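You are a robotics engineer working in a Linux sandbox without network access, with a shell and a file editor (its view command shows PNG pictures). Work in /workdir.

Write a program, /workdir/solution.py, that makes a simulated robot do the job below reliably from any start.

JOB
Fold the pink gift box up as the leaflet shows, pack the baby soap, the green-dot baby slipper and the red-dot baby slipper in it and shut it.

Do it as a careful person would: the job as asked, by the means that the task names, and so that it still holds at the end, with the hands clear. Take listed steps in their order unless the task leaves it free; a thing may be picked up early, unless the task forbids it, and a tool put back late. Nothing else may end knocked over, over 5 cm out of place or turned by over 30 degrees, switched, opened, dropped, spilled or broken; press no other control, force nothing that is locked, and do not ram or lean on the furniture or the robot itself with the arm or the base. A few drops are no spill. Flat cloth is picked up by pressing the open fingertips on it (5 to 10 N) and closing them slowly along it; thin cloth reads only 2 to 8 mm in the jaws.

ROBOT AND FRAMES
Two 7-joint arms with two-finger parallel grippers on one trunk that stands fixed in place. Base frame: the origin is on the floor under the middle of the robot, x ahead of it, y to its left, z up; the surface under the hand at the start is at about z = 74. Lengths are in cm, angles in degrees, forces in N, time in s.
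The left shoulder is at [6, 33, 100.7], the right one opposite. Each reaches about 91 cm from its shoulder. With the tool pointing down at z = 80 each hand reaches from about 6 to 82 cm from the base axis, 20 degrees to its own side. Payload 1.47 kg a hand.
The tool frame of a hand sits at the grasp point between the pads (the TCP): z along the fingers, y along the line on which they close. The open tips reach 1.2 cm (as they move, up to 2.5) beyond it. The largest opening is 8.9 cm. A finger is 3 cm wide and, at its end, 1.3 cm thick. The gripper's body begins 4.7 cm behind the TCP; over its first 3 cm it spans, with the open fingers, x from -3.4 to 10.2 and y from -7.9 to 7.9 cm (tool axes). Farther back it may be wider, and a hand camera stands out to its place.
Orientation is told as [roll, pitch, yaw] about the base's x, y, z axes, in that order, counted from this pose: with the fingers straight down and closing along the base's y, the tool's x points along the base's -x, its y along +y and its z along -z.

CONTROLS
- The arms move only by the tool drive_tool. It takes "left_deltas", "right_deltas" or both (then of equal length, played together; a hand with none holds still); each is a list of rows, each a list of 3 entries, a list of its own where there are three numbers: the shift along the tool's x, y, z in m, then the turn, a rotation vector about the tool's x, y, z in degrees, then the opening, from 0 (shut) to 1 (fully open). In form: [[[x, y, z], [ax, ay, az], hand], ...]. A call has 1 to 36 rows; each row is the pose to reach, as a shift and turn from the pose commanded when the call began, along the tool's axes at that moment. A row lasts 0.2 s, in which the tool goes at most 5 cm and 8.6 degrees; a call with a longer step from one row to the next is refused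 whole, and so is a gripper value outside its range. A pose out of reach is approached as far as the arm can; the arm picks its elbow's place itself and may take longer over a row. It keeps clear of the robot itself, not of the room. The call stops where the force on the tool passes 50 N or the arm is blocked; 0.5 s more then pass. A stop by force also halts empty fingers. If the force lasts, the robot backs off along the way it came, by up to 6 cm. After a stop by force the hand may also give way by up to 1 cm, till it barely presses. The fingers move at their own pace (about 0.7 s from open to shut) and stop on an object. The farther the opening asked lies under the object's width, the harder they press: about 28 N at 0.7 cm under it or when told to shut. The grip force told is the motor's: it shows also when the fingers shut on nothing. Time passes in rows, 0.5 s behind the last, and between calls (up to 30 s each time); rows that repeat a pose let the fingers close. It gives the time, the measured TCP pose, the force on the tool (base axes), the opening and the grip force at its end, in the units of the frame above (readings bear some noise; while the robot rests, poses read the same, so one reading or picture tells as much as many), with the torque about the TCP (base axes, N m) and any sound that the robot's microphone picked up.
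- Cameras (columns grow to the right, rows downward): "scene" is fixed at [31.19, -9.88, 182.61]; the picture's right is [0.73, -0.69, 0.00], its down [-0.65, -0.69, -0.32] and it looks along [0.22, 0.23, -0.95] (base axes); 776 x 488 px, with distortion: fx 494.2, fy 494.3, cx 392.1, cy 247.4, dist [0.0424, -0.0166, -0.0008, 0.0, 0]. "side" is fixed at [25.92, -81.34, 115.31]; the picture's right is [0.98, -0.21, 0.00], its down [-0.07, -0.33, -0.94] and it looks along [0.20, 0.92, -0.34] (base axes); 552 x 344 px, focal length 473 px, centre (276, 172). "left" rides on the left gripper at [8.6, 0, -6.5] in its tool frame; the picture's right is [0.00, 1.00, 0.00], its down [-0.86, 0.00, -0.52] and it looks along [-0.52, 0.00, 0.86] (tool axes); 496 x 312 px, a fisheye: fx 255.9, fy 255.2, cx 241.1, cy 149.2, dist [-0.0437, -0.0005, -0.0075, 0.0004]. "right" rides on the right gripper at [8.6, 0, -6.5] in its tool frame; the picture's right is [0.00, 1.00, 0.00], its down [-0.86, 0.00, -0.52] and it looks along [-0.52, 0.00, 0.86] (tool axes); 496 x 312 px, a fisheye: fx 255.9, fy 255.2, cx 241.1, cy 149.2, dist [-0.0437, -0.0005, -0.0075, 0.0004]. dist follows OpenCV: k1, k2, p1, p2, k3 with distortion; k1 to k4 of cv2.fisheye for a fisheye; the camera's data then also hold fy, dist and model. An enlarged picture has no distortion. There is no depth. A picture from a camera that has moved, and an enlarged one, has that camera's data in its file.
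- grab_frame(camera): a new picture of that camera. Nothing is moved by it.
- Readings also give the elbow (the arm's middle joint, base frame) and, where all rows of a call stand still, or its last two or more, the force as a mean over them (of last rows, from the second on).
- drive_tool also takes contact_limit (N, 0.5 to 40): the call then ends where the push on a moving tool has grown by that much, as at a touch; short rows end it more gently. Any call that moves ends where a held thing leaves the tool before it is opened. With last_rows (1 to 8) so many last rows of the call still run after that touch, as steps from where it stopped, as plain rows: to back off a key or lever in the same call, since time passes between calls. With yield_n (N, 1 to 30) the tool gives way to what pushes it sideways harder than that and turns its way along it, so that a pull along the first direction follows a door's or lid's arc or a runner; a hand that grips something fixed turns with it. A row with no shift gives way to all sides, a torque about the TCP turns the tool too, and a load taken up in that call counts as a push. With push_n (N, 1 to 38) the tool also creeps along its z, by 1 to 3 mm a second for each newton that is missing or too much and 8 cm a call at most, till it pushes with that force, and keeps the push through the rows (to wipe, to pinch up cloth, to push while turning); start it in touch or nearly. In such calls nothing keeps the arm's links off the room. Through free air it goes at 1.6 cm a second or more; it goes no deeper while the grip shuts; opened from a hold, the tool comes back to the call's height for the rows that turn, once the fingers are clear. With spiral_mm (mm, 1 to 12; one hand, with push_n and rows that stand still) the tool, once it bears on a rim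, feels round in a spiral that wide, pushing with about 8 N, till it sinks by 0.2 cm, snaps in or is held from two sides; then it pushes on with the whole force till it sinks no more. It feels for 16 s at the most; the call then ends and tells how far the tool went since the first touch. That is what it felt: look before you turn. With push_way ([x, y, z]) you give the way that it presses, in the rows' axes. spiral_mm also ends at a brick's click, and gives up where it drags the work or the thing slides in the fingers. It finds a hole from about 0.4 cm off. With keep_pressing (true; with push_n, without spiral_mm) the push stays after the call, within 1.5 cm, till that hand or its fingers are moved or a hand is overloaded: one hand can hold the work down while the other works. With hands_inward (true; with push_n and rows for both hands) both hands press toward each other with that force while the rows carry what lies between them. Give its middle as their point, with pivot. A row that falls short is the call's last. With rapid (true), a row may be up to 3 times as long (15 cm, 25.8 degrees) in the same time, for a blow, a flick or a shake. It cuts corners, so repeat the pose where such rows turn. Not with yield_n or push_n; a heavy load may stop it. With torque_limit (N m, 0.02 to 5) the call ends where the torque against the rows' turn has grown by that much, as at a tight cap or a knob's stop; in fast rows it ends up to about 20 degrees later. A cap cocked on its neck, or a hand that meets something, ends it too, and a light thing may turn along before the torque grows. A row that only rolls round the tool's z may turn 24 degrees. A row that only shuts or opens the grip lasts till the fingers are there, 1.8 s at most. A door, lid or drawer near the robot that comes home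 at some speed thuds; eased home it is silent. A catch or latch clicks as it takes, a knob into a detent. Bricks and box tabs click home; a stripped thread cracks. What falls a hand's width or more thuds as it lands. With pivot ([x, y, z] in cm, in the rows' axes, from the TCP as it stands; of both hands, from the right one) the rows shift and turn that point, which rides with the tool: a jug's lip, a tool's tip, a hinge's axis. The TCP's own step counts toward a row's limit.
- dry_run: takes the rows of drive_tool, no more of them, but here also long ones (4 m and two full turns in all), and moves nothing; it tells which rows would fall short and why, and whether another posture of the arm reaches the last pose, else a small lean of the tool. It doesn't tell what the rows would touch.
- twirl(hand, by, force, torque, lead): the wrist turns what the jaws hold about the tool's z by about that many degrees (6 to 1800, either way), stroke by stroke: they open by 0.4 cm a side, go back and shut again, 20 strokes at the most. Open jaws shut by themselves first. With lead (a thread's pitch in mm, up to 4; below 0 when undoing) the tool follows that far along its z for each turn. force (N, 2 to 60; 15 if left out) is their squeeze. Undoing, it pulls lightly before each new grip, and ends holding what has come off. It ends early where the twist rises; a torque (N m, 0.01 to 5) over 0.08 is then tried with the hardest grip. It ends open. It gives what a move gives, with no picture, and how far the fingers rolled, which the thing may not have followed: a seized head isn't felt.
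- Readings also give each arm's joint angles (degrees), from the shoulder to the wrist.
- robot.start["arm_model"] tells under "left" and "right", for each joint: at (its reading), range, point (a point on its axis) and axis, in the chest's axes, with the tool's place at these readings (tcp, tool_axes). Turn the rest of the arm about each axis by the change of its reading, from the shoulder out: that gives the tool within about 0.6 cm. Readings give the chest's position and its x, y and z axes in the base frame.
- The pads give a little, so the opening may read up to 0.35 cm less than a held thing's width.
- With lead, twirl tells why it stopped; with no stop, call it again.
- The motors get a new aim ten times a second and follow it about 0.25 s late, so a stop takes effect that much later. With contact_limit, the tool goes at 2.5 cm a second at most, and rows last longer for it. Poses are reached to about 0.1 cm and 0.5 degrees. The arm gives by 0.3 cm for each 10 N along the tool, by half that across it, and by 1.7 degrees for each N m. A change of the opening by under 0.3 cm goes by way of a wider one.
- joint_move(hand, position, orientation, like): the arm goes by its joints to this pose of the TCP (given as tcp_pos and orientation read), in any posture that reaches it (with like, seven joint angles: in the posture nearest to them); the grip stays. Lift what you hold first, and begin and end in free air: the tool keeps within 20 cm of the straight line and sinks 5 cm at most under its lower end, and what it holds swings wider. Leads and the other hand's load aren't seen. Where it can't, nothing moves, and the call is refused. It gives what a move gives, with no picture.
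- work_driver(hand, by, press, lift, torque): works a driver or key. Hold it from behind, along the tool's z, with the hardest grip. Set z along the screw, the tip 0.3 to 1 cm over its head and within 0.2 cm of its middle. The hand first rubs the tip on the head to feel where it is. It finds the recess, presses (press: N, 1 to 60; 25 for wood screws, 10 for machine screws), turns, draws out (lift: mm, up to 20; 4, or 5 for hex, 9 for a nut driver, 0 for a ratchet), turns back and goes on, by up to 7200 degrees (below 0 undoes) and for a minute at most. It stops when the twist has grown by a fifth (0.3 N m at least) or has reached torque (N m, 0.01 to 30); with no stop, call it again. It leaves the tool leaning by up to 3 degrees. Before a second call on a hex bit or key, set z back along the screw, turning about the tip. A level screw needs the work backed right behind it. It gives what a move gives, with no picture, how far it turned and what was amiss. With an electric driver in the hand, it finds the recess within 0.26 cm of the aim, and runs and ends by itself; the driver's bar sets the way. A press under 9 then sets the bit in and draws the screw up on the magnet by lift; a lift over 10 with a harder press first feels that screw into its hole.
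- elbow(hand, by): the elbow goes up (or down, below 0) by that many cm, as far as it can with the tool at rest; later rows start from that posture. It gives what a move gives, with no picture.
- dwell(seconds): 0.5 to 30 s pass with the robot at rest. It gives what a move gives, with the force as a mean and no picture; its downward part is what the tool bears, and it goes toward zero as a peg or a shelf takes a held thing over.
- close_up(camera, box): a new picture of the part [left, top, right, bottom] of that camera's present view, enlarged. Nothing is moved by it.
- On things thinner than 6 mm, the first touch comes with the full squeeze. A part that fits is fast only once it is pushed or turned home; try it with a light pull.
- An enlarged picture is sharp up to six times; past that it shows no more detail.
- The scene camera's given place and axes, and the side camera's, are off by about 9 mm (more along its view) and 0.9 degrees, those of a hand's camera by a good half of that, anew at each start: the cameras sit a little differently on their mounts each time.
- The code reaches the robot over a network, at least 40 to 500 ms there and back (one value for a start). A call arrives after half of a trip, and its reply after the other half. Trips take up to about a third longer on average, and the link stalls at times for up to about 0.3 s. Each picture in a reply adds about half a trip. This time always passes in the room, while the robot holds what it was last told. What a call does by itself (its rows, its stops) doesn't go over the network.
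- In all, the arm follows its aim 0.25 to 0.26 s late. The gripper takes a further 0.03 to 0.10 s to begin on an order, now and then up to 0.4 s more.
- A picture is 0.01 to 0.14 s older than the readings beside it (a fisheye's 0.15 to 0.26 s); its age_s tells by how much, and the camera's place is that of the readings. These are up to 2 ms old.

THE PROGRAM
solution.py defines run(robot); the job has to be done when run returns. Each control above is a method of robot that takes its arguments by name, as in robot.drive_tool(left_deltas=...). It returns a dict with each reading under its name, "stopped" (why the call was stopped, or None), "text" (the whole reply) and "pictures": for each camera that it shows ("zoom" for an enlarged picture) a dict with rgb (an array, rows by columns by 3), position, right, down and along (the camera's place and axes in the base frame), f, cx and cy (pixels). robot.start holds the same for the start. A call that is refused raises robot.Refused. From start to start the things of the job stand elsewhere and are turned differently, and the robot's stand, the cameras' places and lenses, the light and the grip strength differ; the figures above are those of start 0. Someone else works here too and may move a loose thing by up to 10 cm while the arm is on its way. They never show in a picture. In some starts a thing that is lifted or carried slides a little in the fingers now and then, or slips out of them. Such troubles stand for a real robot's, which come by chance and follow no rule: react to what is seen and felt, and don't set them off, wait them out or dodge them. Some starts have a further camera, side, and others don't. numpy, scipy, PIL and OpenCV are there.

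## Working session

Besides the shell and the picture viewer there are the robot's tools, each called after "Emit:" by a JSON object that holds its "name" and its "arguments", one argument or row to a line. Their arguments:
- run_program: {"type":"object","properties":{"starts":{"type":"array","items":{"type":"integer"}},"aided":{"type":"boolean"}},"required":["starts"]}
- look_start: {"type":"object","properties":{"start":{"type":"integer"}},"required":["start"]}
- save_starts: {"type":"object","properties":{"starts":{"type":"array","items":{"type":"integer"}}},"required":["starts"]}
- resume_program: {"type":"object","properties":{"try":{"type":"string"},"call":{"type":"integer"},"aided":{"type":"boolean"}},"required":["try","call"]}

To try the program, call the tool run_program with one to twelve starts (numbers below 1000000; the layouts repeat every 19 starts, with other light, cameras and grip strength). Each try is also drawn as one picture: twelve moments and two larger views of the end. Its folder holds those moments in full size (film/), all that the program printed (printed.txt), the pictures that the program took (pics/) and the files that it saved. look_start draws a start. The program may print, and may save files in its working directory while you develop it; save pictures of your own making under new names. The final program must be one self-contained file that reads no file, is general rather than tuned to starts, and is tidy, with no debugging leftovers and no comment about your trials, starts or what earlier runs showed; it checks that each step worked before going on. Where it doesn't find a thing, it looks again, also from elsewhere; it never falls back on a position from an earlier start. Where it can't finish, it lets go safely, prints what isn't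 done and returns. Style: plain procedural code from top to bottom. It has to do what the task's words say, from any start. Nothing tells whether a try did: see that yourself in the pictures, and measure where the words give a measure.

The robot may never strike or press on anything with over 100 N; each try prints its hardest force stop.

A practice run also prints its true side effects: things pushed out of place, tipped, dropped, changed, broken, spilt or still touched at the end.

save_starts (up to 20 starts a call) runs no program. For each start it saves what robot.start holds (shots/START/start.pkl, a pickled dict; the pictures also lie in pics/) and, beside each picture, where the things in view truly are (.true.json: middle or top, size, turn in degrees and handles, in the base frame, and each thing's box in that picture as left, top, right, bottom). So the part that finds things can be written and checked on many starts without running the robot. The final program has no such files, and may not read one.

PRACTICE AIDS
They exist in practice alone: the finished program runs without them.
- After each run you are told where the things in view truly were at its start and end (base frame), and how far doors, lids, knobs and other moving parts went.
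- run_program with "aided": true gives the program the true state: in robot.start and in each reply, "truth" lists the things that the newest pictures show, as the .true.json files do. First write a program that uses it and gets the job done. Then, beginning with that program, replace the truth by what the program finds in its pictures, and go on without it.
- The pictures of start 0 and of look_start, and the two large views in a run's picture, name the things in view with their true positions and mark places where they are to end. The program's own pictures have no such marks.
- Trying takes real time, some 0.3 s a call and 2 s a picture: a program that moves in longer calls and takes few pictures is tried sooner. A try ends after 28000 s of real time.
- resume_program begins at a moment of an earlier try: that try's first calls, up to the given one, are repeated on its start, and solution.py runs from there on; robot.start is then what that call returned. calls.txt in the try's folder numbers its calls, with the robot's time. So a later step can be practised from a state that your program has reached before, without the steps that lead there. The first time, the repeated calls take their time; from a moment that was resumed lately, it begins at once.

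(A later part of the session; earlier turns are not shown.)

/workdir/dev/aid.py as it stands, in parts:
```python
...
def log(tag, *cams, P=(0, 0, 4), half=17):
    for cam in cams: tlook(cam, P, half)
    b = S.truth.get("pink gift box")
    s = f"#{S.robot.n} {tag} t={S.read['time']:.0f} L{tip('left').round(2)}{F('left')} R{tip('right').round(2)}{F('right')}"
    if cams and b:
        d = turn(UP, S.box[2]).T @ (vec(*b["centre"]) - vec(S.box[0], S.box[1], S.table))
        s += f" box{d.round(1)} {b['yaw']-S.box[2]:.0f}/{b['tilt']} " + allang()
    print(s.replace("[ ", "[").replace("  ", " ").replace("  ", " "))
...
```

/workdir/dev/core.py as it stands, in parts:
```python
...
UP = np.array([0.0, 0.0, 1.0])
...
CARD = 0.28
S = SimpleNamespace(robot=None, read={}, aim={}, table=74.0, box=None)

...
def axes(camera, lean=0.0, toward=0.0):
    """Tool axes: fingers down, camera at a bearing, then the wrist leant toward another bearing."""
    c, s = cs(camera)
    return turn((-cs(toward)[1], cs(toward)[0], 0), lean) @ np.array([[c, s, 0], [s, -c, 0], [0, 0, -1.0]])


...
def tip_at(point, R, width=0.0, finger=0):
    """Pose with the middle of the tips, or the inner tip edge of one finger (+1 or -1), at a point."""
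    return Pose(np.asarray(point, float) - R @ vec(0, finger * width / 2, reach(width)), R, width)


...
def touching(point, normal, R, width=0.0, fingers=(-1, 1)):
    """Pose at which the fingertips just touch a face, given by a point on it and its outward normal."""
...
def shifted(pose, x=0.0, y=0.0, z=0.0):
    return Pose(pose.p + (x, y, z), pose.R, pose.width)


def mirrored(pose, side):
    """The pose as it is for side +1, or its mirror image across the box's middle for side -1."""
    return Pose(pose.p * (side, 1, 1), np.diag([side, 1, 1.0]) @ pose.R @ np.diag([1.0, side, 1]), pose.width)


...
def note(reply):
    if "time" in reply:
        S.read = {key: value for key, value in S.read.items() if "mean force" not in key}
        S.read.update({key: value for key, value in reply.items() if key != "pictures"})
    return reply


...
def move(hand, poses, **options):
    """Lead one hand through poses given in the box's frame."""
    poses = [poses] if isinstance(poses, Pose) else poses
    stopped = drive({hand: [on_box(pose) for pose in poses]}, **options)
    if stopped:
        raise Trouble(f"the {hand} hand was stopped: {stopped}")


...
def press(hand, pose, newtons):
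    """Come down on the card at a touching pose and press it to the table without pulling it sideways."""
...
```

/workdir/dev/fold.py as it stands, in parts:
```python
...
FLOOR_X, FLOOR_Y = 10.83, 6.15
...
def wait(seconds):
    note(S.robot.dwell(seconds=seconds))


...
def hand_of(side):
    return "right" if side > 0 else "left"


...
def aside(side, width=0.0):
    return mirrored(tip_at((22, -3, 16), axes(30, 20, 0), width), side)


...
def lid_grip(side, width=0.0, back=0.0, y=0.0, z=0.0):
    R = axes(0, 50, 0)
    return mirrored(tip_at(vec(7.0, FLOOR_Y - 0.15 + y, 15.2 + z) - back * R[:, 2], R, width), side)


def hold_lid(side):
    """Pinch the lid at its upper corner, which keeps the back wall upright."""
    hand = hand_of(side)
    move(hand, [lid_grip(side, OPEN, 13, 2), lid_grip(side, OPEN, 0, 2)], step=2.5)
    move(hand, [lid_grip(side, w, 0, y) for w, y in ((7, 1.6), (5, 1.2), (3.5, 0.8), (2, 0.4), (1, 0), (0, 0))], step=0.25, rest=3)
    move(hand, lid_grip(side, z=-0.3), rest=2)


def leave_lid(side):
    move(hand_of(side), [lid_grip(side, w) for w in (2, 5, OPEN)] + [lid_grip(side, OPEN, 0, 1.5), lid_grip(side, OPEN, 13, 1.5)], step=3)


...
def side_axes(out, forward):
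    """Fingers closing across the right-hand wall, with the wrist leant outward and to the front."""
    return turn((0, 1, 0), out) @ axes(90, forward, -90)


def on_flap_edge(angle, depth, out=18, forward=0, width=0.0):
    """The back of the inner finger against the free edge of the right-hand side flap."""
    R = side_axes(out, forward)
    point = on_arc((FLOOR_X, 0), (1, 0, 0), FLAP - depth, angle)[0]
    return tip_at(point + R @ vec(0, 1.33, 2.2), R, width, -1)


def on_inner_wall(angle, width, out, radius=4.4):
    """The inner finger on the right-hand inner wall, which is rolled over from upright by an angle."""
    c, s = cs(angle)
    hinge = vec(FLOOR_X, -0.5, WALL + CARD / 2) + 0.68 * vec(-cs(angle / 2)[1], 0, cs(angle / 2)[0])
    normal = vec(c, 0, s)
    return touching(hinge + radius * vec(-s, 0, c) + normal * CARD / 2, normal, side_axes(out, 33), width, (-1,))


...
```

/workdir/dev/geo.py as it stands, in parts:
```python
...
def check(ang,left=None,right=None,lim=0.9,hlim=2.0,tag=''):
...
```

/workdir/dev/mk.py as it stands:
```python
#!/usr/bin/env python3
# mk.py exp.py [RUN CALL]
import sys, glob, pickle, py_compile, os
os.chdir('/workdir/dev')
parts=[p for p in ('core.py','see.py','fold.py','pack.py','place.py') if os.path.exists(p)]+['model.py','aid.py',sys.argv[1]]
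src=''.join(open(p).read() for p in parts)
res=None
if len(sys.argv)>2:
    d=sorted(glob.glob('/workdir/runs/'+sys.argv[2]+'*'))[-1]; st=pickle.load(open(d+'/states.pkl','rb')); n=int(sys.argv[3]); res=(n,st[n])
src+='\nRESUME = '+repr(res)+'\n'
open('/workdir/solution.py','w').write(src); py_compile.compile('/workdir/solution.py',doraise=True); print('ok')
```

View /workdir/v.png

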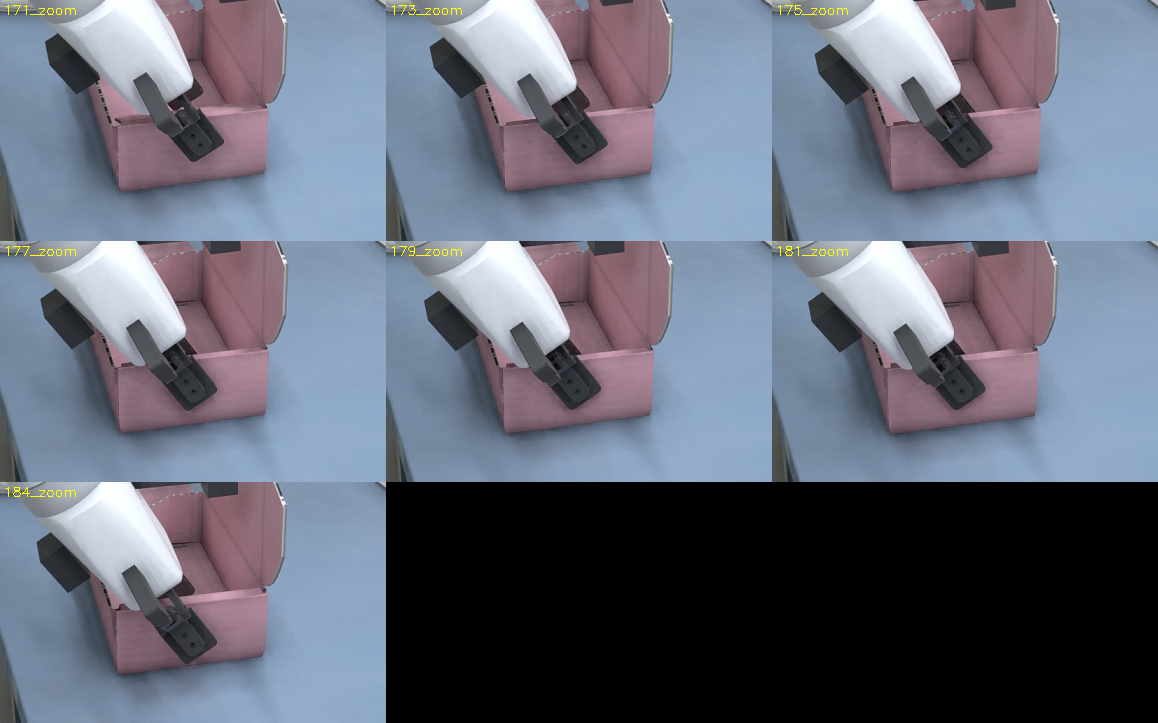

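```bash
cd /workdir; cat dev/geo.py; cat dev/g5.py; cat dev/e7.py; cat dev/e4.py; sed -n 1,30p dev/e2_full.py
```

```text
import numpy as np, cv2
from scipy.spatial import cKDTree
from core import *
from PIL import Image
def mir(P,s): return [(s*x,y) for x,y in P]
def panels():
    L=[('floor',None,None,None,[(-10.83,-6.15),(10.83,-6.15),(10.83,6.15),(-10.83,6.15)]),
       ('front','floor',(0,-6.15),(-1,0),[(-10.5,-6.15),(10.5,-6.15),(10.5,-12.24),(-10.5,-12.24)]),
       ('back','floor',(0,6.15),(1,0),[(-10.5,6.15),(10.5,6.15),(10.5,12.24),(-10.5,12.24)]),
       ('lid','back',(0,12.24),(1,0),[(-9.7,12.24),(9.7,12.24),(9.7,24.2),(-9.7,24.2)]),
       ('tuck','lid',(0,24.2),(1,0),[(-9.25,24.2),(9.25,24.2),(9.25,27.6),(8.6,29.0),(7.1,29.66),(-7.1,29.66),(-8.6,29.0),(-9.25,27.6)])]
    ear=[(10.5,6.47),(15.65,6.47),(16,6.85),(16,10.4),(13.6,11.8),(10.5,12.03)]
    for s,n in ((1,'R'),(-1,'L')):
        L+=[(n+'bear','back',(s*10.5,0),(0,-s),mir(ear,s)),(n+'fear','front',(s*10.5,0),(0,-s),[(s*x,-y) for x,y in ear]),
            (n+'wing','lid',(s*9.7,0),(0,-s),mir([(9.7,12.4),(10.8,12.65),(12,13.4),(13.1,14.5),(14.1,16),(14.9,17.5),(14.9,21.7),(9.7,23.5)],s)),
            (n+'outer','floor',(s*10.83,0),(0,-s),mir([(10.83,-6.28),(16.92,-6.28),(16.92,6.28),(10.83,6.28)],s)),
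            (n+'top',n+'outer',(s*16.92,0),(0,-s),mir([(16.92,-5.85),(17.6,-5.85),(17.6,5.85),(16.92,5.85)],s)),
            (n+'inner',n+'top',(s*17.6,0),(0,-s),mir([(17.6,-5.85),(23.5,-5.55),(23.5,5.55),(17.6,5.85)],s))]
    return L
PAN=panels()
def frames(ang):
    T={}
    for n,par,p,a,P in PAN:
        if par is None:
            R=turn((1,0,0),-ang.get('tilt',0)); c=vec(0,6.15,0); T[n]=(R,c-R@c+vec(0,0,0.14)); continue
        R0,t0=T[par]; R=turn((*a,0),ang.get(n,0)); c=vec(*p,0); T[n]=(R0@R,t0+R0@(c-R@c))
    return T
def boxpts(c,h,R=np.eye(3),d=0.35):
    g=[np.linspace(-x,x,max(2,int(2*x/d)+1)) for x in h]; P=np.stack(np.meshgrid(*g,indexing='ij'),-1).reshape(-1,3)
    P=P[(np.abs(np.abs(P)-h)<1e-9).any(1)]; return P@R.T+c
def link(a,b,hx,r):
    a=vec(0,*a); b=vec(0,*b); d=b-a; l=np.linalg.norm(d); d/=l
    return boxpts((a+b)/2,vec(hx,r,l/2+r*0.7),np.c_[vec(1,0,0),np.cross(d,vec(1,0,0)),d])
_c={}
def hand(w):
    w=round(w,1)
    if w in _c: return _c[w]
    r=reach(w); H={}
    for s,n in ((1,'+'),(-1,'-')):
        p=boxpts(vec(0,s*(w/2+0.31),r-2.05),vec(1.55,0.31,2.05),d=0.2); k=(np.abs(p[:,0])>1.1)&(p[:,2]>r-0.45)&(np.hypot(np.abs(p[:,0])-1.1,p[:,2]-r+0.45)>0.46)
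        H['pad'+n]=np.r_[p[~k],boxpts(vec(0,s*(w/2+0.97),r-2.45),vec(0.8,0.36,1.65),d=0.25)]
        H['link'+n]=np.r_[link((s*(w/2+0.9),r-4.6),(s*(w/2+2.5),r-6.2),0.7,0.62),link((s*(w/2+0.9),r-4.6),(s*2.0,-7.5),1.4,0.55)]
        H['knuckle'+n]=np.r_[link((s*5.2,-8.3),(s*7.9,-6.9),0.7,0.55),link((s*7.9,-6.9),(s*7.0,-5.0),0.7,0.55)]
    B=[]; t=np.radians(np.arange(0,360,6))
    for z in np.arange(-4.7,-15.6,-0.5):
        hx=2.2+(-4.7-z)/10.8*1.6; hy=5.1-max(0,-z-11)*0.17; e=4-(-4.7-z)/10.8*1.5
        k=(np.abs(np.cos(t))**e+np.abs(np.sin(t))**e)**(-1/e)
        for f in ([1] if z<-4.8 else [0.2,0.4,0.6,0.8,1]): B.append(np.c_[f*hx*k*np.cos(t),f*hy*k*np.sin(t),t*0+z])
    for z in np.arange(-15.6,-27,-0.6): B.append(np.c_[(3.8+(z<-18.5)*0.6)*np.cos(t),(3.8+(z<-18.5)*0.6)*np.sin(t),t*0+z])
    H['body']=np.concatenate(B)
    H['sbox']=boxpts(vec(-4.45,0,-10.1),vec(1.2,1.4,1.9))
    Rc=turn((0,1,0),-31)
    H['cam']=np.r_[boxpts(vec(9.2,0,-7.9),vec(1.25,1.25,1.25),Rc),boxpts(vec(5.9,0,-10.3),vec(3,0.5,0.5),turn((0,1,0),-36))]
    _c[w]=H; return H
def cloud(pose): return {k:v@pose.R.T+pose.p for k,v in hand(pose.width).items()}
def polydist(P,poly):
    poly=np.array(poly,float); a=poly; b=np.roll(poly,-1,0); d=b-a
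    t=np.clip(((P[:,None,:2]-a)*d).sum(-1)/(d*d).sum(-1),0,1); q=np.linalg.norm(P[:,None,:2]-a-t[...,None]*d,axis=-1).min(1)
    c=d[:,0]*(P[:,None,1]-a[:,1])-d[:,1]*(P[:,None,0]-a[:,0]); ins=(c>=0).all(1)|(c<=0).all(1)
    return np.hypot(np.where(ins,0,q),np.maximum(np.abs(P[:,2])-0.14,0))
def check(ang,left=None,right=None,lim=0.9,hlim=2.0,tag=''):
    T=frames(ang); out=[]; C={h:cloud(p) for h,p in (('L',left),('R',right)) if p is not None}
    for h,c in C.items():
        for k,P in c.items():
            if P[:,2].min()<lim and not k.startswith('pad') or P[:,2].min()<-0.05: out.append(f"{h}.{k}/table {P[:,2].min():.1f}")
            for n,_,_,_,poly in PAN:
                R,t=T[n]; Q=(P-t)@R; Q=Q[np.abs(Q[:,2])<lim+0.2]
                if len(Q):
                    d=polydist(Q,poly).min()
                    if d<(0.3 if k.startswith('pad') else lim): out.append(f"{h}.{k}/{n} {d:.1f}")
    if len(C)==2:
        best=min((cKDTree(P).query(Q)[0].min(),k,m) for k,P in C['L'].items() for m,Q in C['R'].items())
        if best[0]<hlim: out.append(f"HANDS {best[1]}/{best[2]} {best[0]:.1f}")
    print(tag,'; '.join(out))
def draw(ang,left=None,right=None,views=((0,0),(90,0),(0,90)),c=(0,0,10),sc=8,size=380):
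    T=frames(ang); ims=[]; pts=[]; col=[]
    for i,(n,_,_,_,poly) in enumerate(PAN):
        poly=np.array(poly); g=np.stack(np.meshgrid(np.arange(poly[:,0].min(),poly[:,0].max(),0.15),np.arange(poly[:,1].min(),poly[:,1].max(),0.15)),-1).reshape(-1,2); g=np.c_[g,g[:,0]*0]
        g=g[polydist(g,poly)==0]; R,t=T[n]; pts.append(g@R.T+t); col.append(np.tile(vec(250,120+(i*37)%90,150+(i*53)%70),(len(g),1)))
    for p,k in ((left,vec(60,150,60)),(right,vec(70,100,200))):
        if p is not None:
            for j,(m,P) in enumerate(cloud(p).items()): pts.append(P); col.append(np.tile(k*(0.6+0.13*(j%5)),(len(P),1)))
    P=np.concatenate(pts)-c; col=np.concatenate(col).clip(0,255)
    for az,el in views:
        Q=P@turn(UP,az)@turn((1,0,0),-el); o=np.argsort(-Q[:,1]); im=np.full((size,size,3),255,np.uint8)
        u=(size/2+Q[o,0]*sc).astype(int); v=(size/2-Q[o,2]*sc).astype(int); k=(u>1)&(v>1)&(u<size-2)&(v<size-2)
        uu=(u[k,None]+[0,1,0,1]).ravel(); vv=(v[k,None]+[0,0,1,1]).ravel(); im[vv,uu]=np.repeat(col[o][k],4,0)
        ims.append(im)
    return np.concatenate(ims,1)
def save(rows): Image.fromarray(np.concatenate(rows,0)).save('/workdir/v.png')
def clearance(ang,pose,skip=(),sub=3):
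    T=frames(ang); best=(9,'')
    for k,P in cloud(pose).items():
        P=P[::sub]
        if not k.startswith('pad'): best=min(best,(P[:,2].min(),k+'/table'))
        for n,_,_,_,poly in PAN:
            if n in skip and (k.startswith('pad') or k.startswith('link')): continue
            if k.startswith('pad') and n in('floor','Router','Rtop','Rinner'): continue
            R,t=T[n]; Q=(P-t)@R; Q=Q[np.abs(Q[:,2])<best[0]+0.2]
            if len(Q): best=min(best,(polydist(Q,poly).min(),k+'/'+n))
    return best
from geo import *
exec(open('fold.py').read())
base={'front':90,'back':90,'Rbear':82,'Rfear':82,'Lbear':82,'Lfear':82,'Router':52,'Louter':52,'Rtop':5,'Ltop':5}
check(base,lid_grip(-1),front_grip(1),lim=2,hlim=6,tag='lid')
check({**base,'back':77},lid_grip(-1,OPEN,0,2),front_grip(1,5,11),lim=2,hlim=6,tag='lid open')
check({**base,'back':86},lid_grip(-1,OPEN,13,2),aside(1),lim=2,hlim=6,tag='lid open')
check(base,front_grip(-1,5,11),front_grip(1),lim=2,hlim=9,tag='both')
check(base,tipped(front_grip(-1),6.5),front_grip(1),lim=2,hlim=9,tag='both')


def main():
    true_box()
    move("left", [shifted(S_left(), z=0.2)._replace(width=5)], rest=4)
    move("left", front_grip(-1, 5), rest=1)
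    move("left", [front_grip(-1, w) for w in (3, 1.5, 0)], rest=3)
    move("left", front_grip(-1, 0, -0.2), rest=2)
    raise_side(1)
    leave_front(-1)
    hold_front(1)
    log("handover", "side")
    fold_ears(-1)
    raise_side(-1)
    hold_lid(-1)
    log("lid", "side", P=(0, 0, 10)); print(S.read["left_width"], S.read["left_ft_torque"])
    leave_front(1)
    log("ready", "side", "scene", P=(0, 0, 10))
def S_left(): return mirrored(tip_at((6, -FLOOR_Y, 3.0), axes(0, 20, 0), 0), -1)


def main():
    crease_front()
    crease_back()
    flap = touching((-21.8, 0, CARD), UP, axes(180, 15, 180), OPEN)
    move("left", [shifted(flap, z=0.5), shifted(flap, y=-4, z=11)], step=2.5)
    log("free", "side")
    hold_front(-1)
    log("held", "side"); print(S.read["left_width"], S.read["left_ft_torque"])
    wait(10)
    log("end", "scene")


def main():
    true_box()
    hold = touching((-3, 11, CARD), UP, axes(90, 28, 90), OPEN)
    R = axes(0, 2.5, -90)
    X = 6
    swing_to("left", Pose(vec(45, 22, 100), on_box(hold).R, OPEN))
    swing_to("right", Pose(vec(40, -22, 100), turn(UP, S.box[2]) @ R, OPEN))
    move("left", shifted(hold, z=6))
    press("left", hold, 18)
    move("right", tip_at((X, -13, 8), R, OPEN, 1))
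    way = prise("right", (X, FLOOR_Y), (0, -1, 0), 18.39, R, 1, 6, 35)
    log("up", "side")
    move("right", [shifted(p, y=-0.5) for p in way[-3:-10:-3]] + [shifted(way[-9], y=-2.5)], step=2)
    def edge(a, low, push):
        return tip_at(on_arc((X, FLOOR_Y), (0, -1, 0), 18.39, a)[0] + vec(0, push, -low), R, OPEN, 1)
    move("right", [edge(0, -0.3, -0.7), edge(0, -0.3, 0.3)], step=2)
    move("right", [edge(a, low, push) for a, low, push in ((6, 1.4, 0.8), (12, 1.4, 0.8), (18, 1.4, 0.7), (24, 1.4, 0.6), (30, 1.4, 0.5))], step=0.5)
    R = axes(0)
    move("right", [edge(a, low, 0.3) for a, low in ((36, 1.5), (42, 1.7), (48, 1.9), (54, 2.1), (60, 2.3), (65, 2.5))] + [pinch_front(X, 76, OPEN)], step=0.9)
    move("right", [pinch_front(X, 76, w) for w in (5, 2.5, 0)], rest=2)
    move("right", [pinch_front(X, t) for t in (82, 88, 93, 97)], step=1.2)
    log("pinched", "side", P=(0, 0, 12)); print(S.read["right_width"], S.read["right_ft_torque"])
    move("right", [pinch_front(X, t) for t in range(90, 49, -5)], step=1.2)
    flap = touching((-21.8, 0, CARD), UP, axes(180, 15, 180), OPEN)
    move("left", [shifted(hold, z=0.5), shifted(hold, y=-2, z=5), shifted(hold, x=-12, y=-3, z=18), shifted(flap, y=8, z=20)], step=2.5)
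    move("right", [pinch_front(X, t) for t in range(45, -1, -5)], step=1.2, rest=2)
    log("down", "side"); print(S.read["right_width"], S.read["right_ft_torque"])
    move("left", [shifted(flap, z=4)])
```

```bash
cd /workdir/dev; cat > g6.py <<'E'
from geo import *
exec(open('fold.py').read())
base={'front':86,'back':89,'Rbear':90,'Rfear':90,'Lbear':86,'Lfear':86,'Router':90,'Louter':47,'Rtop':90,'Rinner':75}
for y,lean,z in ((0.5,33,2.85),(-0.5,33,2.0),(-2.6,16,1.2),(-2.2,18,1.3),(-1.5,22,1.5),(-1,25,1.6)):
    check(base,lid_grip(-1),tip_at((10,y,z),side_axes(0,lean),2.0),lim=1.5,hlim=6,tag=f'{y,lean,z}')
for y,lean,z in ((-1,5,0.8),(-1,10,0.8),(0,10,0.8),(0,15,1)):
    check(base,lid_grip(-1),tip_at((10,y,z),axes(-90,lean,-90),2.0),lim=1.5,hlim=6,tag=f'front {y,lean,z}')
E
python3 g6.py
```

```text
(0.5, 33, 2.85) L.pad+/lid 0.0; L.pad+/tuck 0.0; L.pad+/Lwing 0.0; L.link+/lid 0.3; L.link+/tuck 0.1; L.link+/Lwing 0.0; L.pad-/lid 0.3; L.pad-/Lwing 0.3; L.link-/lid 0.7; L.link-/tuck 0.6; L.link-/Lwing 0.6; R.pad+/Router 0.0; R.pad+/Rtop 0.2; R.link+/Rfear 0.7; R.link+/Router 0.3; R.link+/Rtop 0.3; R.link+/Rinner 0.9; R.pad-/Rinner 0.0; R.link-/Rtop 1.3; R.link-/Rinner 1.1; R.body/Rtop 1.4; R.body/Rinner 1.5
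(-0.5, 33, 2.0) L.pad+/lid 0.0; L.pad+/tuck 0.0; L.pad+/Lwing 0.0; L.link+/lid 0.3; L.link+/tuck 0.1; L.link+/Lwing 0.0; L.pad-/lid 0.3; L.pad-/Lwing 0.3; L.link-/lid 0.7; L.link-/tuck 0.6; L.link-/Lwing 0.6; R.pad+/Router 0.0; R.pad+/Rtop 0.2; R.link+/Rfear 0.5; R.link+/Router 0.2; R.link+/Rtop 0.3; R.link+/Rinner 0.9; R.pad-/Rinner 0.0; R.link-/front 1.3; R.link-/Rtop 1.3; R.link-/Rinner 0.9; R.body/front 0.7; R.body/Rfear 0.9; R.body/Router 0.7; R.body/Rtop 0.7; R.body/Rinner 0.8
(-2.6, 16, 1.2) L.pad+/lid 0.0; L.pad+/tuck 0.0; L.pad+/Lwing 0.0; L.link+/lid 0.3; L.link+/tuck 0.1; L.link+/Lwing 0.0; L.pad-/lid 0.3; L.pad-/Lwing 0.3; L.link-/lid 0.7; L.link-/tuck 0.6; L.link-/Lwing 0.6; R.pad+/Router 0.0; R.link+/front 1.3; R.link+/Rfear 0.5; R.link+/Router 0.2; R.link+/Rtop 0.4; R.link+/Rinner 0.9; R.pad-/Rinner 0.0; R.link-/front 0.9; R.link-/Rtop 1.3; R.link-/Rinner 0.9; R.body/front 1.3; R.body/Router 1.4; R.body/Rtop 1.4; R.body/Rinner 1.5; R.cam/lid 1.4; R.cam/Rwing 1.4
(-2.2, 18, 1.3) L.pad+/lid 0.0; L.pad+/tuck 0.0; L.pad+/Lwing 0.0; L.link+/lid 0.3; L.link+/tuck 0.1; L.link+/Lwing 0.0; L.pad-/lid 0.3; L.pad-/Lwing 0.3; L.link-/lid 0.7; L.link-/tuck 0.6; L.link-/Lwing 0.6; R.pad+/Router 0.0; R.link+/front 1.4; R.link+/Rfear 0.5; R.link+/Router 0.2; R.link+/Rtop 0.3; R.link+/Rinner 0.9; R.pad-/Rinner 0.0; R.link-/front 1.1; R.link-/Rtop 1.3; R.link-/Rinner 1.0; R.body/front 1.3; R.body/Router 1.3; R.body/Rtop 1.3; R.body/Rinner 1.4; R.cam/lid 1.4; R.cam/Rwing 1.4
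(-1.5, 22, 1.5) L.pad+/lid 0.0; L.pad+/tuck 0.0; L.pad+/Lwing 0.0; L.link+/lid 0.3; L.link+/tuck 0.1; L.link+/Lwing 0.0; L.pad-/lid 0.3; L.pad-/Lwing 0.3; L.link-/lid 0.7; L.link-/tuck 0.6; L.link-/Lwing 0.6; R.pad+/Router 0.0; R.pad+/Rtop 0.3; R.link+/Rfear 0.5; R.link+/Router 0.2; R.link+/Rtop 0.3; R.link+/Rinner 0.9; R.pad-/Rinner 0.0; R.link-/front 1.4; R.link-/Rtop 1.3; R.link-/Rinner 1.0; R.body/front 1.2; R.body/Rfear 1.4; R.body/Router 1.2; R.body/Rtop 1.1; R.body/Rinner 1.2
(-1, 25, 1.6) L.pad+/lid 0.0; L.pad+/tuck 0.0; L.pad+/Lwing 0.0; L.link+/lid 0.3; L.link+/tuck 0.1; L.link+/Lwing 0.0; L.pad-/lid 0.3; L.pad-/Lwing 0.3; L.link-/lid 0.7; L.link-/tuck 0.6; L.link-/Lwing 0.6; R.pad+/Router 0.0; R.pad+/Rtop 0.2; R.link+/Rfear 0.5; R.link+/Router 0.2; R.link+/Rtop 0.3; R.link+/Rinner 0.9; R.pad-/Rinner 0.0; R.link-/Rtop 1.3; R.link-/Rinner 0.9; R.body/front 1.1; R.body/Rfear 1.2; R.body/Router 1.0; R.body/Rtop 0.9; R.body/Rinner 1.0
front (-1, 5, 0.8) L.pad+/lid 0.0; L.pad+/tuck 0.0; L.pad+/Lwing 0.0; L.link+/lid 0.3; L.link+/tuck 0.1; L.link+/Lwing 0.0; L.pad-/lid 0.3; L.pad-/Lwing 0.3; L.link-/lid 0.7; L.link-/tuck 0.6; L.link-/Lwing 0.6; R.pad+/Rinner 0.0; R.link+/Rtop 1.4; R.link+/Rinner 0.9; R.pad-/Router 0.0; R.link-/Rbear 1.2; R.link-/Rfear 0.5; R.link-/Router 0.2; R.link-/Rtop 0.5; R.link-/Rinner 1.0; R.body/Rtop 1.5
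front (-1, 10, 0.8) L.pad+/lid 0.0; L.pad+/tuck 0.0; L.pad+/Lwing 0.0; L.link+/lid 0.3; L.link+/tuck 0.1; L.link+/Lwing 0.0; L.pad-/lid 0.3; L.pad-/Lwing 0.3; L.link-/lid 0.7; L.link-/tuck 0.6; L.link-/Lwing 0.6; R.pad+/Rinner 0.0; R.link+/Rtop 1.4; R.link+/Rinner 0.9; R.pad-/Router 0.0; R.link-/Rbear 1.5; R.link-/Rfear 0.5; R.link-/Router 0.2; R.link-/Rtop 0.5; R.link-/Rinner 1.0; R.body/Router 1.3; R.body/Rtop 1.2; R.body/Rinner 1.3
front (0, 10, 0.8) L.pad+/lid 0.0; L.pad+/tuck 0.0; L.pad+/Lwing 0.0; L.link+/lid 0.3; L.link+/tuck 0.1; L.link+/Lwing 0.0; L.pad-/lid 0.3; L.pad-/Lwing 0.3; L.link-/lid 0.7; L.link-/tuck 0.6; L.link-/Lwing 0.6; R.pad+/Rinner 0.0; R.link+/Rtop 1.4; R.link+/Rinner 0.9; R.pad-/Router 0.0; R.link-/Rbear 1.0; R.link-/Rfear 0.6; R.link-/Router 0.2; R.link-/Rtop 0.5; R.link-/Rinner 1.0; R.body/Router 1.3; R.body/Rtop 1.2; R.body/Rinner 1.3
front (0, 15, 1) L.pad+/lid 0.0; L.pad+/tuck 0.0; L.pad+/Lwing 0.0; L.link+/lid 0.3; L.link+/tuck 0.1; L.link+/Lwing 0.0; L.pad-/lid 0.3; L.pad-/Lwing 0.3; L.link-/lid 0.7; L.link-/tuck 0.6; L.link-/Lwing 0.6; R.pad+/Rinner 0.0; R.link+/Rtop 1.3; R.link+/Rinner 0.9; R.pad-/Router 0.0; R.link-/Rbear 1.3; R.link-/Rfear 0.5; R.link-/Router 0.2; R.link-/Rtop 0.5; R.link-/Rinner 1.0; R.body/Rfear 1.4; R.body/Router 1.2; R.body/Rtop 1.1; R.body/Rinner 1.2
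```

```bash
cd /workdir/dev; cat > e9.py <<'E'


def main():
    P = (10, 0, 4)
    def at(w, z, y=-2.0, lean=20, out=0, dx=0.0):
        return tip_at((10.97 - max(w, 0.96) / 2 + dx, y, z), side_axes(out, lean), w)
    move("right", [at(5.2, 3.4, -0.5, 28, 3), at(5.4, 2.2, -1.5, 23), at(5.4, 1.3)], step=0.5, rest=2)
    log("low", "side", P=P, half=10)
    for w, z in ((4, 1.3), (3, 1.35), (2.2, 1.45), (1.4, 1.55), (0, 1.6)):
        move("right", at(w, z), step=0.3, rest=3)
        log(f"{w}", "side", P=P, half=10); print(S.read["right_width"], S.read["right_gripper_force"])
    move("right", at(0, 1.0), step=0.3, rest=3)
    log("down", "side", P=P, half=10); print(S.read["right_width"], S.read["right_gripper_force"])
    move("right", [at(2, 1.3, dx=0.5), at(4, 1.3, dx=1)], rest=4)
    log("open", "side", P=P, half=10)
E
python3 mk.py e9.py 051 134
```

```text
ok
```

Emit:
{"name": "resume_program", "arguments": {
  "try": "051_start10",
  "call": 134,
  "aided": true
}}

```text
start 10: the program ran to its end; ended at 366 s after 17 calls; force stops 0; side effects: gift lid is still touched; gift flap is still touched; gift left dust is still touched; picture: runs/052_start10/film.png
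truly, at the start (base frame, cm): pink gift box middle [45.3, 6.1, 74.1], turned -95.0 degrees; baby soap middle [54.7, 40.9, 75.2], turned -145.0 degrees; pink gift box inside top [45.7, 6.1, 74.3], turned -95.0 degrees; green-dot baby slipper middle [39.3, 36.2, 75.6], turned -107.0 degrees; red-dot baby slipper middle [48.8, -22.9, 75.6], turned -85.0 degrees; pink gift box left inner wall middle [47.1, 26.7, 74.1], turned to 0.0 degrees (shut 90.0, open 0.0); pink gift box right outer wall middle [44.1, -7.7, 74.1], turned to 0.0 degrees (shut 90.0, open 0.0); pink gift box right wall top middle [43.7, -11.1, 74.1], turned to 0.0 degrees (shut 90.0, open 0.0); pink gift box left wall top middle [46.8, 23.3, 74.1], turned to 0.0 degrees (shut 90.0, open 0.0); pink gift box right inner wall middle [43.5, -14.4, 74.1], turned to 0.0 degrees (shut 90.0, open 0.0); pink gift box right back ear middle [53.1, -7.9, 74.1], turned to 0.0 degrees (shut 90.0, open 0.0); pink gift box left front ear middle [37.4, 20.1, 74.1], turned to -0.0 degrees (shut 90.0, open 0.0); pink gift box left outer wall middle [46.5, 20.0, 74.1], turned to 0.0 degrees (shut 90.0, open 0.0); pink gift box right front ear middle [35.1, -6.2, 74.1], turned to -0.0 degrees (shut 90.0, open 0.0); pink gift box back wall middle [54.5, 5.3, 74.1], turned to -0.0 degrees (shut 90.0, open 0.0); pink gift box right lid wing middle [62.5, -7.4, 74.1], turned to 0.0 degrees (shut 90.0, open 0.0)
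truly, at the end (base frame, cm): pink gift box middle [45.5, 6.0, 74.2], turned -95.0 degrees; baby soap middle [54.7, 40.9, 75.2], turned -145.0 degrees; pink gift box inside top [45.9, 5.9, 74.3], turned -95.0 degrees; green-dot baby slipper middle [39.3, 36.2, 75.6], turned -107.0 degrees; red-dot baby slipper middle [48.8, -22.9, 75.6], turned -85.0 degrees; pink gift box right front ear middle [41.0, -4.2, 77.3], turned to 89.5 degrees (shut 90.0, open 0.0); pink gift box right inner wall middle [44.6, -4.1, 77.4], turned to 100.9 degrees (shut 90.0, open 0.0); pink gift box right outer wall middle [44.6, -4.9, 77.2], turned to 89.6 degrees (shut 90.0, open 0.0); pink gift box right wall top middle [44.6, -4.5, 80.3], turned to 78.2 degrees (shut 90.0, open 0.0); pink gift box left lid wing middle [52.7, 17.4, 86.4], turned to -0.4 degrees (shut 90.0, open 0.0); pink gift box right back ear middle [48.0, -4.8, 77.1], turned to 89.6 degrees (shut 90.0, open 0.0); pink gift box tuck flap middle [51.6, 5.4, 94.9], turned to -0.0 degrees (shut 90.0, open 0.0); pink gift box lid middle [51.6, 5.4, 86.2], turned to 0.9 degrees (shut 90.0, open 0.0); pink gift box front wall middle [39.1, 6.5, 77.2], turned to 85.9 degrees (shut 90.0, open 0.0); pink gift box right lid wing middle [50.6, -6.5, 86.4], turned to 1.1 degrees (shut 90.0, open 0.0); pink gift box back wall middle [51.6, 5.4, 77.2], turned to 89.4 degrees (shut 90.0, open 0.0)
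truly, parts that move: pink gift box left inner wall turns from 90 (shut) to 0 (open) degrees: 0 at the start, 0 to 1.3 on the way, 1.3 at the end; pink gift box right outer wall turns from 90 (shut) to 0 (open) degrees: 0 at the start, 0 to 90.4 on the way, 89.6 at the end; pink gift box right wall top turns from 90 (shut) to 0 (open) degrees: 0 at the start, 0 to 98.5 on the way, 78.2 at the end; pink gift box left wall top turns from 90 (shut) to 0 (open) degrees: 0 at the start, 0 to 1.3 on the way, 1.3 at the end; pink gift box right inner wall turns from 90 (shut) to 0 (open) degrees: 0 at the start, 0 to 108.9 on the way, 100.9 at the end; pink gift box right back ear turns from 90 (shut) to 0 (open) degrees: 0 at the start, 0 to 90 on the way, 89.6 at the end; pink gift box left front ear turns from 90 (shut) to 0 (open) degrees: -0 at the start, -0 to -0 on the way, -0 at the end; pink gift box left outer wall turns from 90 (shut) to 0 (open) degrees: 0 at the start, 0 to 47.4 on the way, 47.4 at the end
#137 low t=347 L[-6.95 6.16 15.24][-0. 0.5 7.9] R[8.17 -2.01 1.33][-2.5 0.6 0.2] box[-0.2 -0. 0.2] 0/0 back=89 front=86 Lbear=86 Lfear=86 Linner=1 Louter=47 Ltop=1 lid=1 Rbear=90 Rfear=89 Rinner=36 Rwing=1 Router=89 Rtop=98
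#139 4 t=350 L[-6.97 6.21 15.24][0.3 0.9 7.4] R[8.82 -1.84 1.33][-2.7 0.3 -1.4] box[-0.2 0.1 0.3] 1/1 back=90 front=86 Lbear=86 Lfear=86 Linner=1 Louter=47 Ltop=1 lid=2 Rbear=90 Rfear=89 Rinner=52 Rwing=1 Router=89 Rtop=98
4.05 1.6
#141 3 t=353 L[-6.95 6.17 15.24][0.9 0.1 7.8] R[9.34 -1.86 1.41][-2.2 0.2 -0.3] box[-0.2 0.1 0.2] 1/1 back=90 front=86 Lbear=86 Lfear=86 Linner=1 Louter=47 Ltop=1 lid=1 Rbear=90 Rfear=89 Rinner=61 Rwing=1 Router=89 Rtop=98
3.04 0.9
#143 2.2 t=355 L[-6.9 6.2 15.24][0.9 0.2 7.8] R[9.66 -1.87 1.46][-3.3 0.8 0. ] box[-0.1 0.1 0.3] 1/1 back=90 front=86 Lbear=86 Lfear=86 Linner=1 Louter=47 Ltop=1 lid=1 Rbear=90 Rfear=89 Rinner=74 Rwing=1 Router=89 Rtop=90
2.49 8.6
#145 1.4 t=358 L[-6.86 6.18 15.25][1.6 0.3 7.6] R[10.13 -1.91 1.54][-3.3 0.7 0. ] box[-0.1 -0. 0.2] 1/0 back=89 front=86 Lbear=86 Lfear=86 Linner=1 Louter=47 Ltop=1 lid=1 Rbear=90 Rfear=90 Rinner=99 Rwing=1 Router=89 Rtop=73
1.69 8.1
#147 0 t=360 L[-6.85 6.17 15.24][1.9 -0.2 7.9] R[10.44 -1.92 1.5 ][-1.6 -0.7 0.2] box[-0.1 -0. 0.2] 1/0 back=89 front=86 Lbear=86 Lfear=86 Linner=1 Louter=47 Ltop=1 lid=1 Rbear=90 Rfear=90 Rinner=109 Rwing=1 Router=90 Rtop=71
0.93 24.3
#149 down t=362 L[-6.8 6.12 15.23][1.7 -0.2 7.7] R[10.45 -1.9 1.43][-0.4 -1. 9.6] box[-0.1 0.1 0.1] 1/0 back=89 front=86 Lbear=86 Lfear=86 Linner=1 Louter=47 Ltop=1 lid=1 Rbear=90 Rfear=90 Rinner=108 Rwing=1 Router=90 Rtop=72
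0.93 23.6
#151 open t=365 L[-6.82 6.1 15.23][1.8 0.1 7.8] R[10. -1.96 1.23][0.2 0.2 -0.1] box[-0.2 -0. 0.2] 0/0 back=89 front=86 Lbear=86 Lfear=86 Linner=1 Louter=47 Ltop=1 lid=1 Rbear=90 Rfear=90 Rinner=101 Rwing=1 Router=90 Rtop=78
```

```bash
cd /workdir/dev; cat > e9.py <<'E'


def main():
    P = (10, 0, 4)
    def at(w, z, y=-2.0, lean=20, out=0, dx=0.0):
        return tip_at((10.97 - max(w, 0.96) / 2 + dx, y, z), side_axes(out, lean), w)
    move("right", [at(4, 8, -2, dx=1), at(0, 8, -1.5, dx=-0.3)], rest=3)
    log("above", "side", P=P, half=10)
    for z in (6.9, 6.6, 6.3, 6.0, 5.6):
        move("right", at(0, z, -1.5, dx=-0.3), step=0.3, rest=2)
        log(f"{z}", "side", P=P, half=10)
    print(S.read["text"])
    move("right", at(0, 9, -1.5, dx=-0.3), rest=2)
    log("up", "side", P=P, half=10)
    wait(5)
    log("later", "side", "scene", P=P, half=10)
E
python3 mk.py e9.py 052 151
```

```text
ok
```

Emit:
{"name": "resume_program", "arguments": {
  "try": "052_start10",
  "call": 151,
  "aided": true
}}

```text
start 10: the program ran to its end; ended at 391 s after 19 calls; force stops 0; side effects: gift lid is still touched; gift flap is still touched; gift left dust is still touched; picture: runs/053_start10/film.png
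truly, at the start (base frame, cm): pink gift box middle [45.3, 6.1, 74.1], turned -95.0 degrees; baby soap middle [54.7, 40.9, 75.2], turned -145.0 degrees; pink gift box inside top [45.7, 6.1, 74.3], turned -95.0 degrees; green-dot baby slipper middle [39.3, 36.2, 75.6], turned -107.0 degrees; red-dot baby slipper middle [48.8, -22.9, 75.6], turned -85.0 degrees; pink gift box left inner wall middle [47.1, 26.7, 74.1], turned to 0.0 degrees (shut 90.0, open 0.0); pink gift box right outer wall middle [44.1, -7.7, 74.1], turned to 0.0 degrees (shut 90.0, open 0.0); pink gift box right wall top middle [43.7, -11.1, 74.1], turned to 0.0 degrees (shut 90.0, open 0.0); pink gift box left wall top middle [46.8, 23.3, 74.1], turned to 0.0 degrees (shut 90.0, open 0.0); pink gift box right inner wall middle [43.5, -14.4, 74.1], turned to 0.0 degrees (shut 90.0, open 0.0); pink gift box right back ear middle [53.1, -7.9, 74.1], turned to 0.0 degrees (shut 90.0, open 0.0); pink gift box left front ear middle [37.4, 20.1, 74.1], turned to -0.0 degrees (shut 90.0, open 0.0); pink gift box left outer wall middle [46.5, 20.0, 74.1], turned to 0.0 degrees (shut 90.0, open 0.0); pink gift box right front ear middle [35.1, -6.2, 74.1], turned to -0.0 degrees (shut 90.0, open 0.0); pink gift box back wall middle [54.5, 5.3, 74.1], turned to -0.0 degrees (shut 90.0, open 0.0); pink gift box right lid wing middle [62.5, -7.4, 74.1], turned to 0.0 degrees (shut 90.0, open 0.0)
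truly, at the end (base frame, cm): pink gift box middle [45.5, 6.0, 74.2], turned -95.0 degrees; baby soap middle [54.7, 40.9, 75.2], turned -145.0 degrees; pink gift box inside top [45.9, 6.0, 74.3], turned -95.0 degrees; green-dot baby slipper middle [39.3, 36.2, 75.6], turned -107.0 degrees; red-dot baby slipper middle [48.8, -22.9, 75.6], turned -85.0 degrees; pink gift box right wall top middle [44.6, -4.5, 80.2], turned to 92.6 degrees (shut 90.0, open 0.0); pink gift box left lid wing middle [52.7, 17.4, 86.4], turned to -0.3 degrees (shut 90.0, open 0.0); pink gift box right inner wall middle [44.6, -4.1, 77.2], turned to 86.7 degrees (shut 90.0, open 0.0); pink gift box right outer wall middle [44.6, -4.8, 77.2], turned to 89.5 degrees (shut 90.0, open 0.0); pink gift box right lid wing middle [50.6, -6.5, 86.4], turned to 1.1 degrees (shut 90.0, open 0.0); pink gift box tuck flap middle [51.6, 5.5, 94.9], turned to -0.0 degrees (shut 90.0, open 0.0); pink gift box lid middle [51.7, 5.5, 86.2], turned to 1.0 degrees (shut 90.0, open 0.0); pink gift box right back ear middle [48.0, -4.8, 77.1], turned to 89.5 degrees (shut 90.0, open 0.0); pink gift box front wall middle [39.1, 6.5, 77.2], turned to 85.9 degrees (shut 90.0, open 0.0); pink gift box left back ear middle [49.8, 16.3, 77.1], turned to 86.0 degrees (shut 90.0, open 0.0); pink gift box left inner wall middle [46.9, 23.3, 81.4], turned to 1.3 degrees (shut 90.0, open 0.0)
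truly, parts that move: pink gift box left inner wall turns from 90 (shut) to 0 (open) degrees: 0 at the start, 0 to 1.3 on the way, 1.3 at the end; pink gift box right outer wall turns from 90 (shut) to 0 (open) degrees: 0 at the start, 0 to 90.4 on the way, 89.5 at the end; pink gift box right wall top turns from 90 (shut) to 0 (open) degrees: 0 at the start, 0 to 98.5 on the way, 92.6 at the end; pink gift box left wall top turns from 90 (shut) to 0 (open) degrees: 0 at the start, 0 to 0 on the way, 0 at the end; pink gift box right inner wall turns from 90 (shut) to 0 (open) degrees: 0 at the start, 0 to 108.6 on the way, 86.7 at the end; pink gift box right back ear turns from 90 (shut) to 0 (open) degrees: 0 at the start, 0 to 90 on the way, 89.5 at the end; pink gift box left front ear turns from 90 (shut) to 0 (open) degrees: -0 at the start, -0 to -0 on the way, -0 at the end; pink gift box left outer wall turns from 90 (shut) to 0 (open) degrees: 0 at the start, 0 to 0 on the way, 0 at the end
ar=90 Rinner=100 Rwing=1 Router=90 Rtop=79
#156 6.9 t=371 L[-6.85 6.12 15.24][1.6 0.1 7.9] R[10.19 -1.54 6.99][-0.5 -0.3 0.2] box[-0.2 -0. 0.2] 0/0 back=89 front=86 Lbear=86 Lfear=86 Linner=1 Louter=47 Ltop=1 lid=1 Rbear=90 Rfear=90 Rinner=100 Rwing=1 Router=90 Rtop=80
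  !! heard click, click
#158 6.6 t=373 L[-6.85 6.11 15.24][1.4 0.1 8.1] R[10.14 -1.53 6.91][0.5 -0.8 5.1] box[-0.2 -0. 0.1] 0/0 back=89 front=86 Lbear=86 Lfear=86 Linner=1 Louter=47 Ltop=1 lid=1 Rbear=90 Rfear=90 Rinner=98 Rwing=1 Router=90 Rtop=81
#160 6.3 t=375 L[-6.85 6.11 15.24][1.6 0.6 7.6] R[10. -1.53 6.89][1.3 -1.4 10.7] box[-0.2 -0. 0.1] 0/0 back=89 front=86 Lbear=86 Lfear=86 Linner=1 Louter=47 Ltop=1 lid=1 Rbear=90 Rfear=90 Rinner=98 Rwing=1 Router=90 Rtop=81
#162 6.0 t=378 L[-6.85 6.1 15.24][1.6 0.5 7.5] R[9.97 -1.5 6.84][0.9 -1.2 15.6] box[-0.2 -0. 0.1] 0/0 back=89 front=86 Lbear=86 Lfear=86 Linner=1 Louter=47 Ltop=1 lid=1 Rbear=90 Rfear=90 Rinner=93 Rwing=1 Router=90 Rtop=86
#164 5.6 t=380 L[-6.86 6.1 15.24][1.4 0.3 7.3] R[9.98 -1.52 6.74][2.9 -4.8 22. ] box[-0.2 -0. 0.1] 0/0 back=89 front=86 Lbear=86 Lfear=86 Linner=1 Louter=47 Ltop=1 lid=1 Rbear=90 Rfear=90 Rinner=87 Rwing=1 Router=90 Rtop=94
time: 379.8
left_tcp_pos: [52.33, 14.01, 90.85]
left_orientation: [0.5, -50.0, -95.2]
left_contact_force: [-0.1, -2.3, 6.8]
left_mean force: [0.18, -1.42, 7.28]
left_ft_torque: [-0.02, 0.0, 0.03]
left_width: 0.26
left_gripper_force: 24.8
left_joint angles: [19.7, 13.2, -17.4, 120.7, 61.1, 67.3, 51.5]
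left_elbow: [17.65, 30.53, 128.04]
right_tcp_pos: [42.26, -3.94, 83.07]
right_orientation: [-0.1, 20.2, 174.9]
right_contact_force: [-5.0, -2.2, 21.6]
right_mean force: [-5.04, -2.52, 21.96]
right_ft_torque: [-0.08, 0.25, 0.02]
right_width: 0.02
right_gripper_force: 22.2
right_joint angles: [43.3, 26.0, 9.8, 108.3, 145.9, -39.6, -97.8]
right_elbow: [17.97, -20.55, 124.5]
right joints allow a turn about the tool's z of: [300.0, -100.0]
chest position: [-0.06, -0.02, 100.71]
chest axes: [[1.0, 0.0, 0.0005], [0.0, 1.0, 0.0001], [-0.0005, -0.0001, 1.0]]
#166 up t=382 L[-6.86 6.11 15.23][1.5 -0.2 7.7] R[10.16 -1.51 8.93][-0.1 -0.5 0.1] box[-0.2 -0. 0.2] 0/0 back=89 front=86 Lbear=86 Lfear=86 Linner=1 Louter=47 Ltop=1 lid=1 Rbear=90 Rfear=90 Rinner=87 Rwing=1 Router=90 Rtop=93
#170 later t=388 L[-6.87 6.12 15.23][1.4 -0.1 7.6] R[10.15 -1.52 8.92][0. -0. -0.] box[-0.2 -0. 0.2] 0/0 back=89 front=86 Lbear=86 Lfear=86 Linner=1 Louter=47 Ltop=1 lid=1 Rbear=90 Rfear=90 Rinner=87 Rwing=1 Router=90 Rtop=93
```

```bash
cd /workdir/dev; python3 - <<'E'
s=open('core.py').read()
s=s.replace("S = SimpleNamespace(robot=None, read={}, aim={}, table=74.0, box=None)","S = SimpleNamespace(robot=None, read={}, aim={}, table=74.0, box=None, clicks=0)")
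s=s.replace('''        S.read.update({key: value for key, value in reply.items() if key != "pictures"})
''','''        S.read.update({key: value for key, value in reply.items() if key != "pictures"})
    S.clicks += str(reply.get("heard", "")).count("click")
''')
open('core.py','w').write(s)
E
cat >> fold.py <<'E'


def astride(width, z, y=-2.0, forward=20, out=0):
    """One finger on each side of the right-hand double wall."""
    return tip_at((FLOOR_X + CARD / 2 - max(width, 0.96) / 2, y, z), side_axes(out, forward), width)


def roll_side(side):
    hand = hand_of(side)
    P = (10 * side, 0, 4)

    def go(poses, **options):
        move(hand, [mirrored(pose, side) for pose in poses], **options)

    go([shifted(on_flap_edge(40, -1.5, 18, 15), x=1, z=6), on_flap_edge(40, -1.0, 18, 15)])
    go([on_flap_edge(*stage) for stage in ((46, 0.4, 18, 18), (55, 0.6, 18, 26, 1), (65, 0.7, 15, 33, 3), (78, 0.7, 10, 33, 5), (92, 0.7, 10, 33, 7.2))], step=0.8)
    go([on_inner_wall(*stage) for stage in ((30, 7.2, 10), (65, 7.2, 10), (90, 7.2, 10), (105, 6.6, 10), (120, 5.9, 8), (135, 4.8, 5))], step=0.7)
    go([astride(5.2, 3.4, -0.5, 28, 3), astride(5.6, 2.2, -1.5, 23), astride(5.6, 1.3)], step=0.5)
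    log("low", "side", P=P, half=10)
    go([astride(w, np.interp(w, (1, 3), (1.6, 1.3))) for w in np.arange(5.2, 0, -0.4)] + [astride(0, 1.6)], rest=4)
    log("pinch", "side", P=P, half=10); print(S.read[hand + "_width"])
    top = touching((10.25, -1.5, 6.5), UP, side_axes(0, 20))
    go([astride(0, 1.6)._replace(width=3.5)], rest=2)
    go([astride(0, 8.5)._replace(width=3.5), shifted(top, z=1.6)], step=2, rest=2)
    press(hand, mirrored(top, side), 19)
    log("pressed", "side", P=P, half=10)
    go([shifted(top, z=2), shifted(top, x=6, y=-4, z=9)])
    log("away", "side", P=P, half=10)
E
cat > e9.py <<'E'


def main():
    move("right", [tip_at((16, -4, 17), side_axes(0, 20)), aside(1)])
    hold_lid(1)
    log("both", "side", P=(0, 0, 10)); print(S.read["right_width"], S.read["right_ft_torque"])
    leave_lid(-1)
    move("left", aside(-1))
    log("left", "side", P=(0, 0, 10))
    roll_side(-1)
    move("left", aside(-1))
    leave_lid(1)
    log("end", "side", "scene", P=(0, 0, 10))
    print(S.clicks)
E
python3 mk.py e9.py 053 170
```

```text
ok
```

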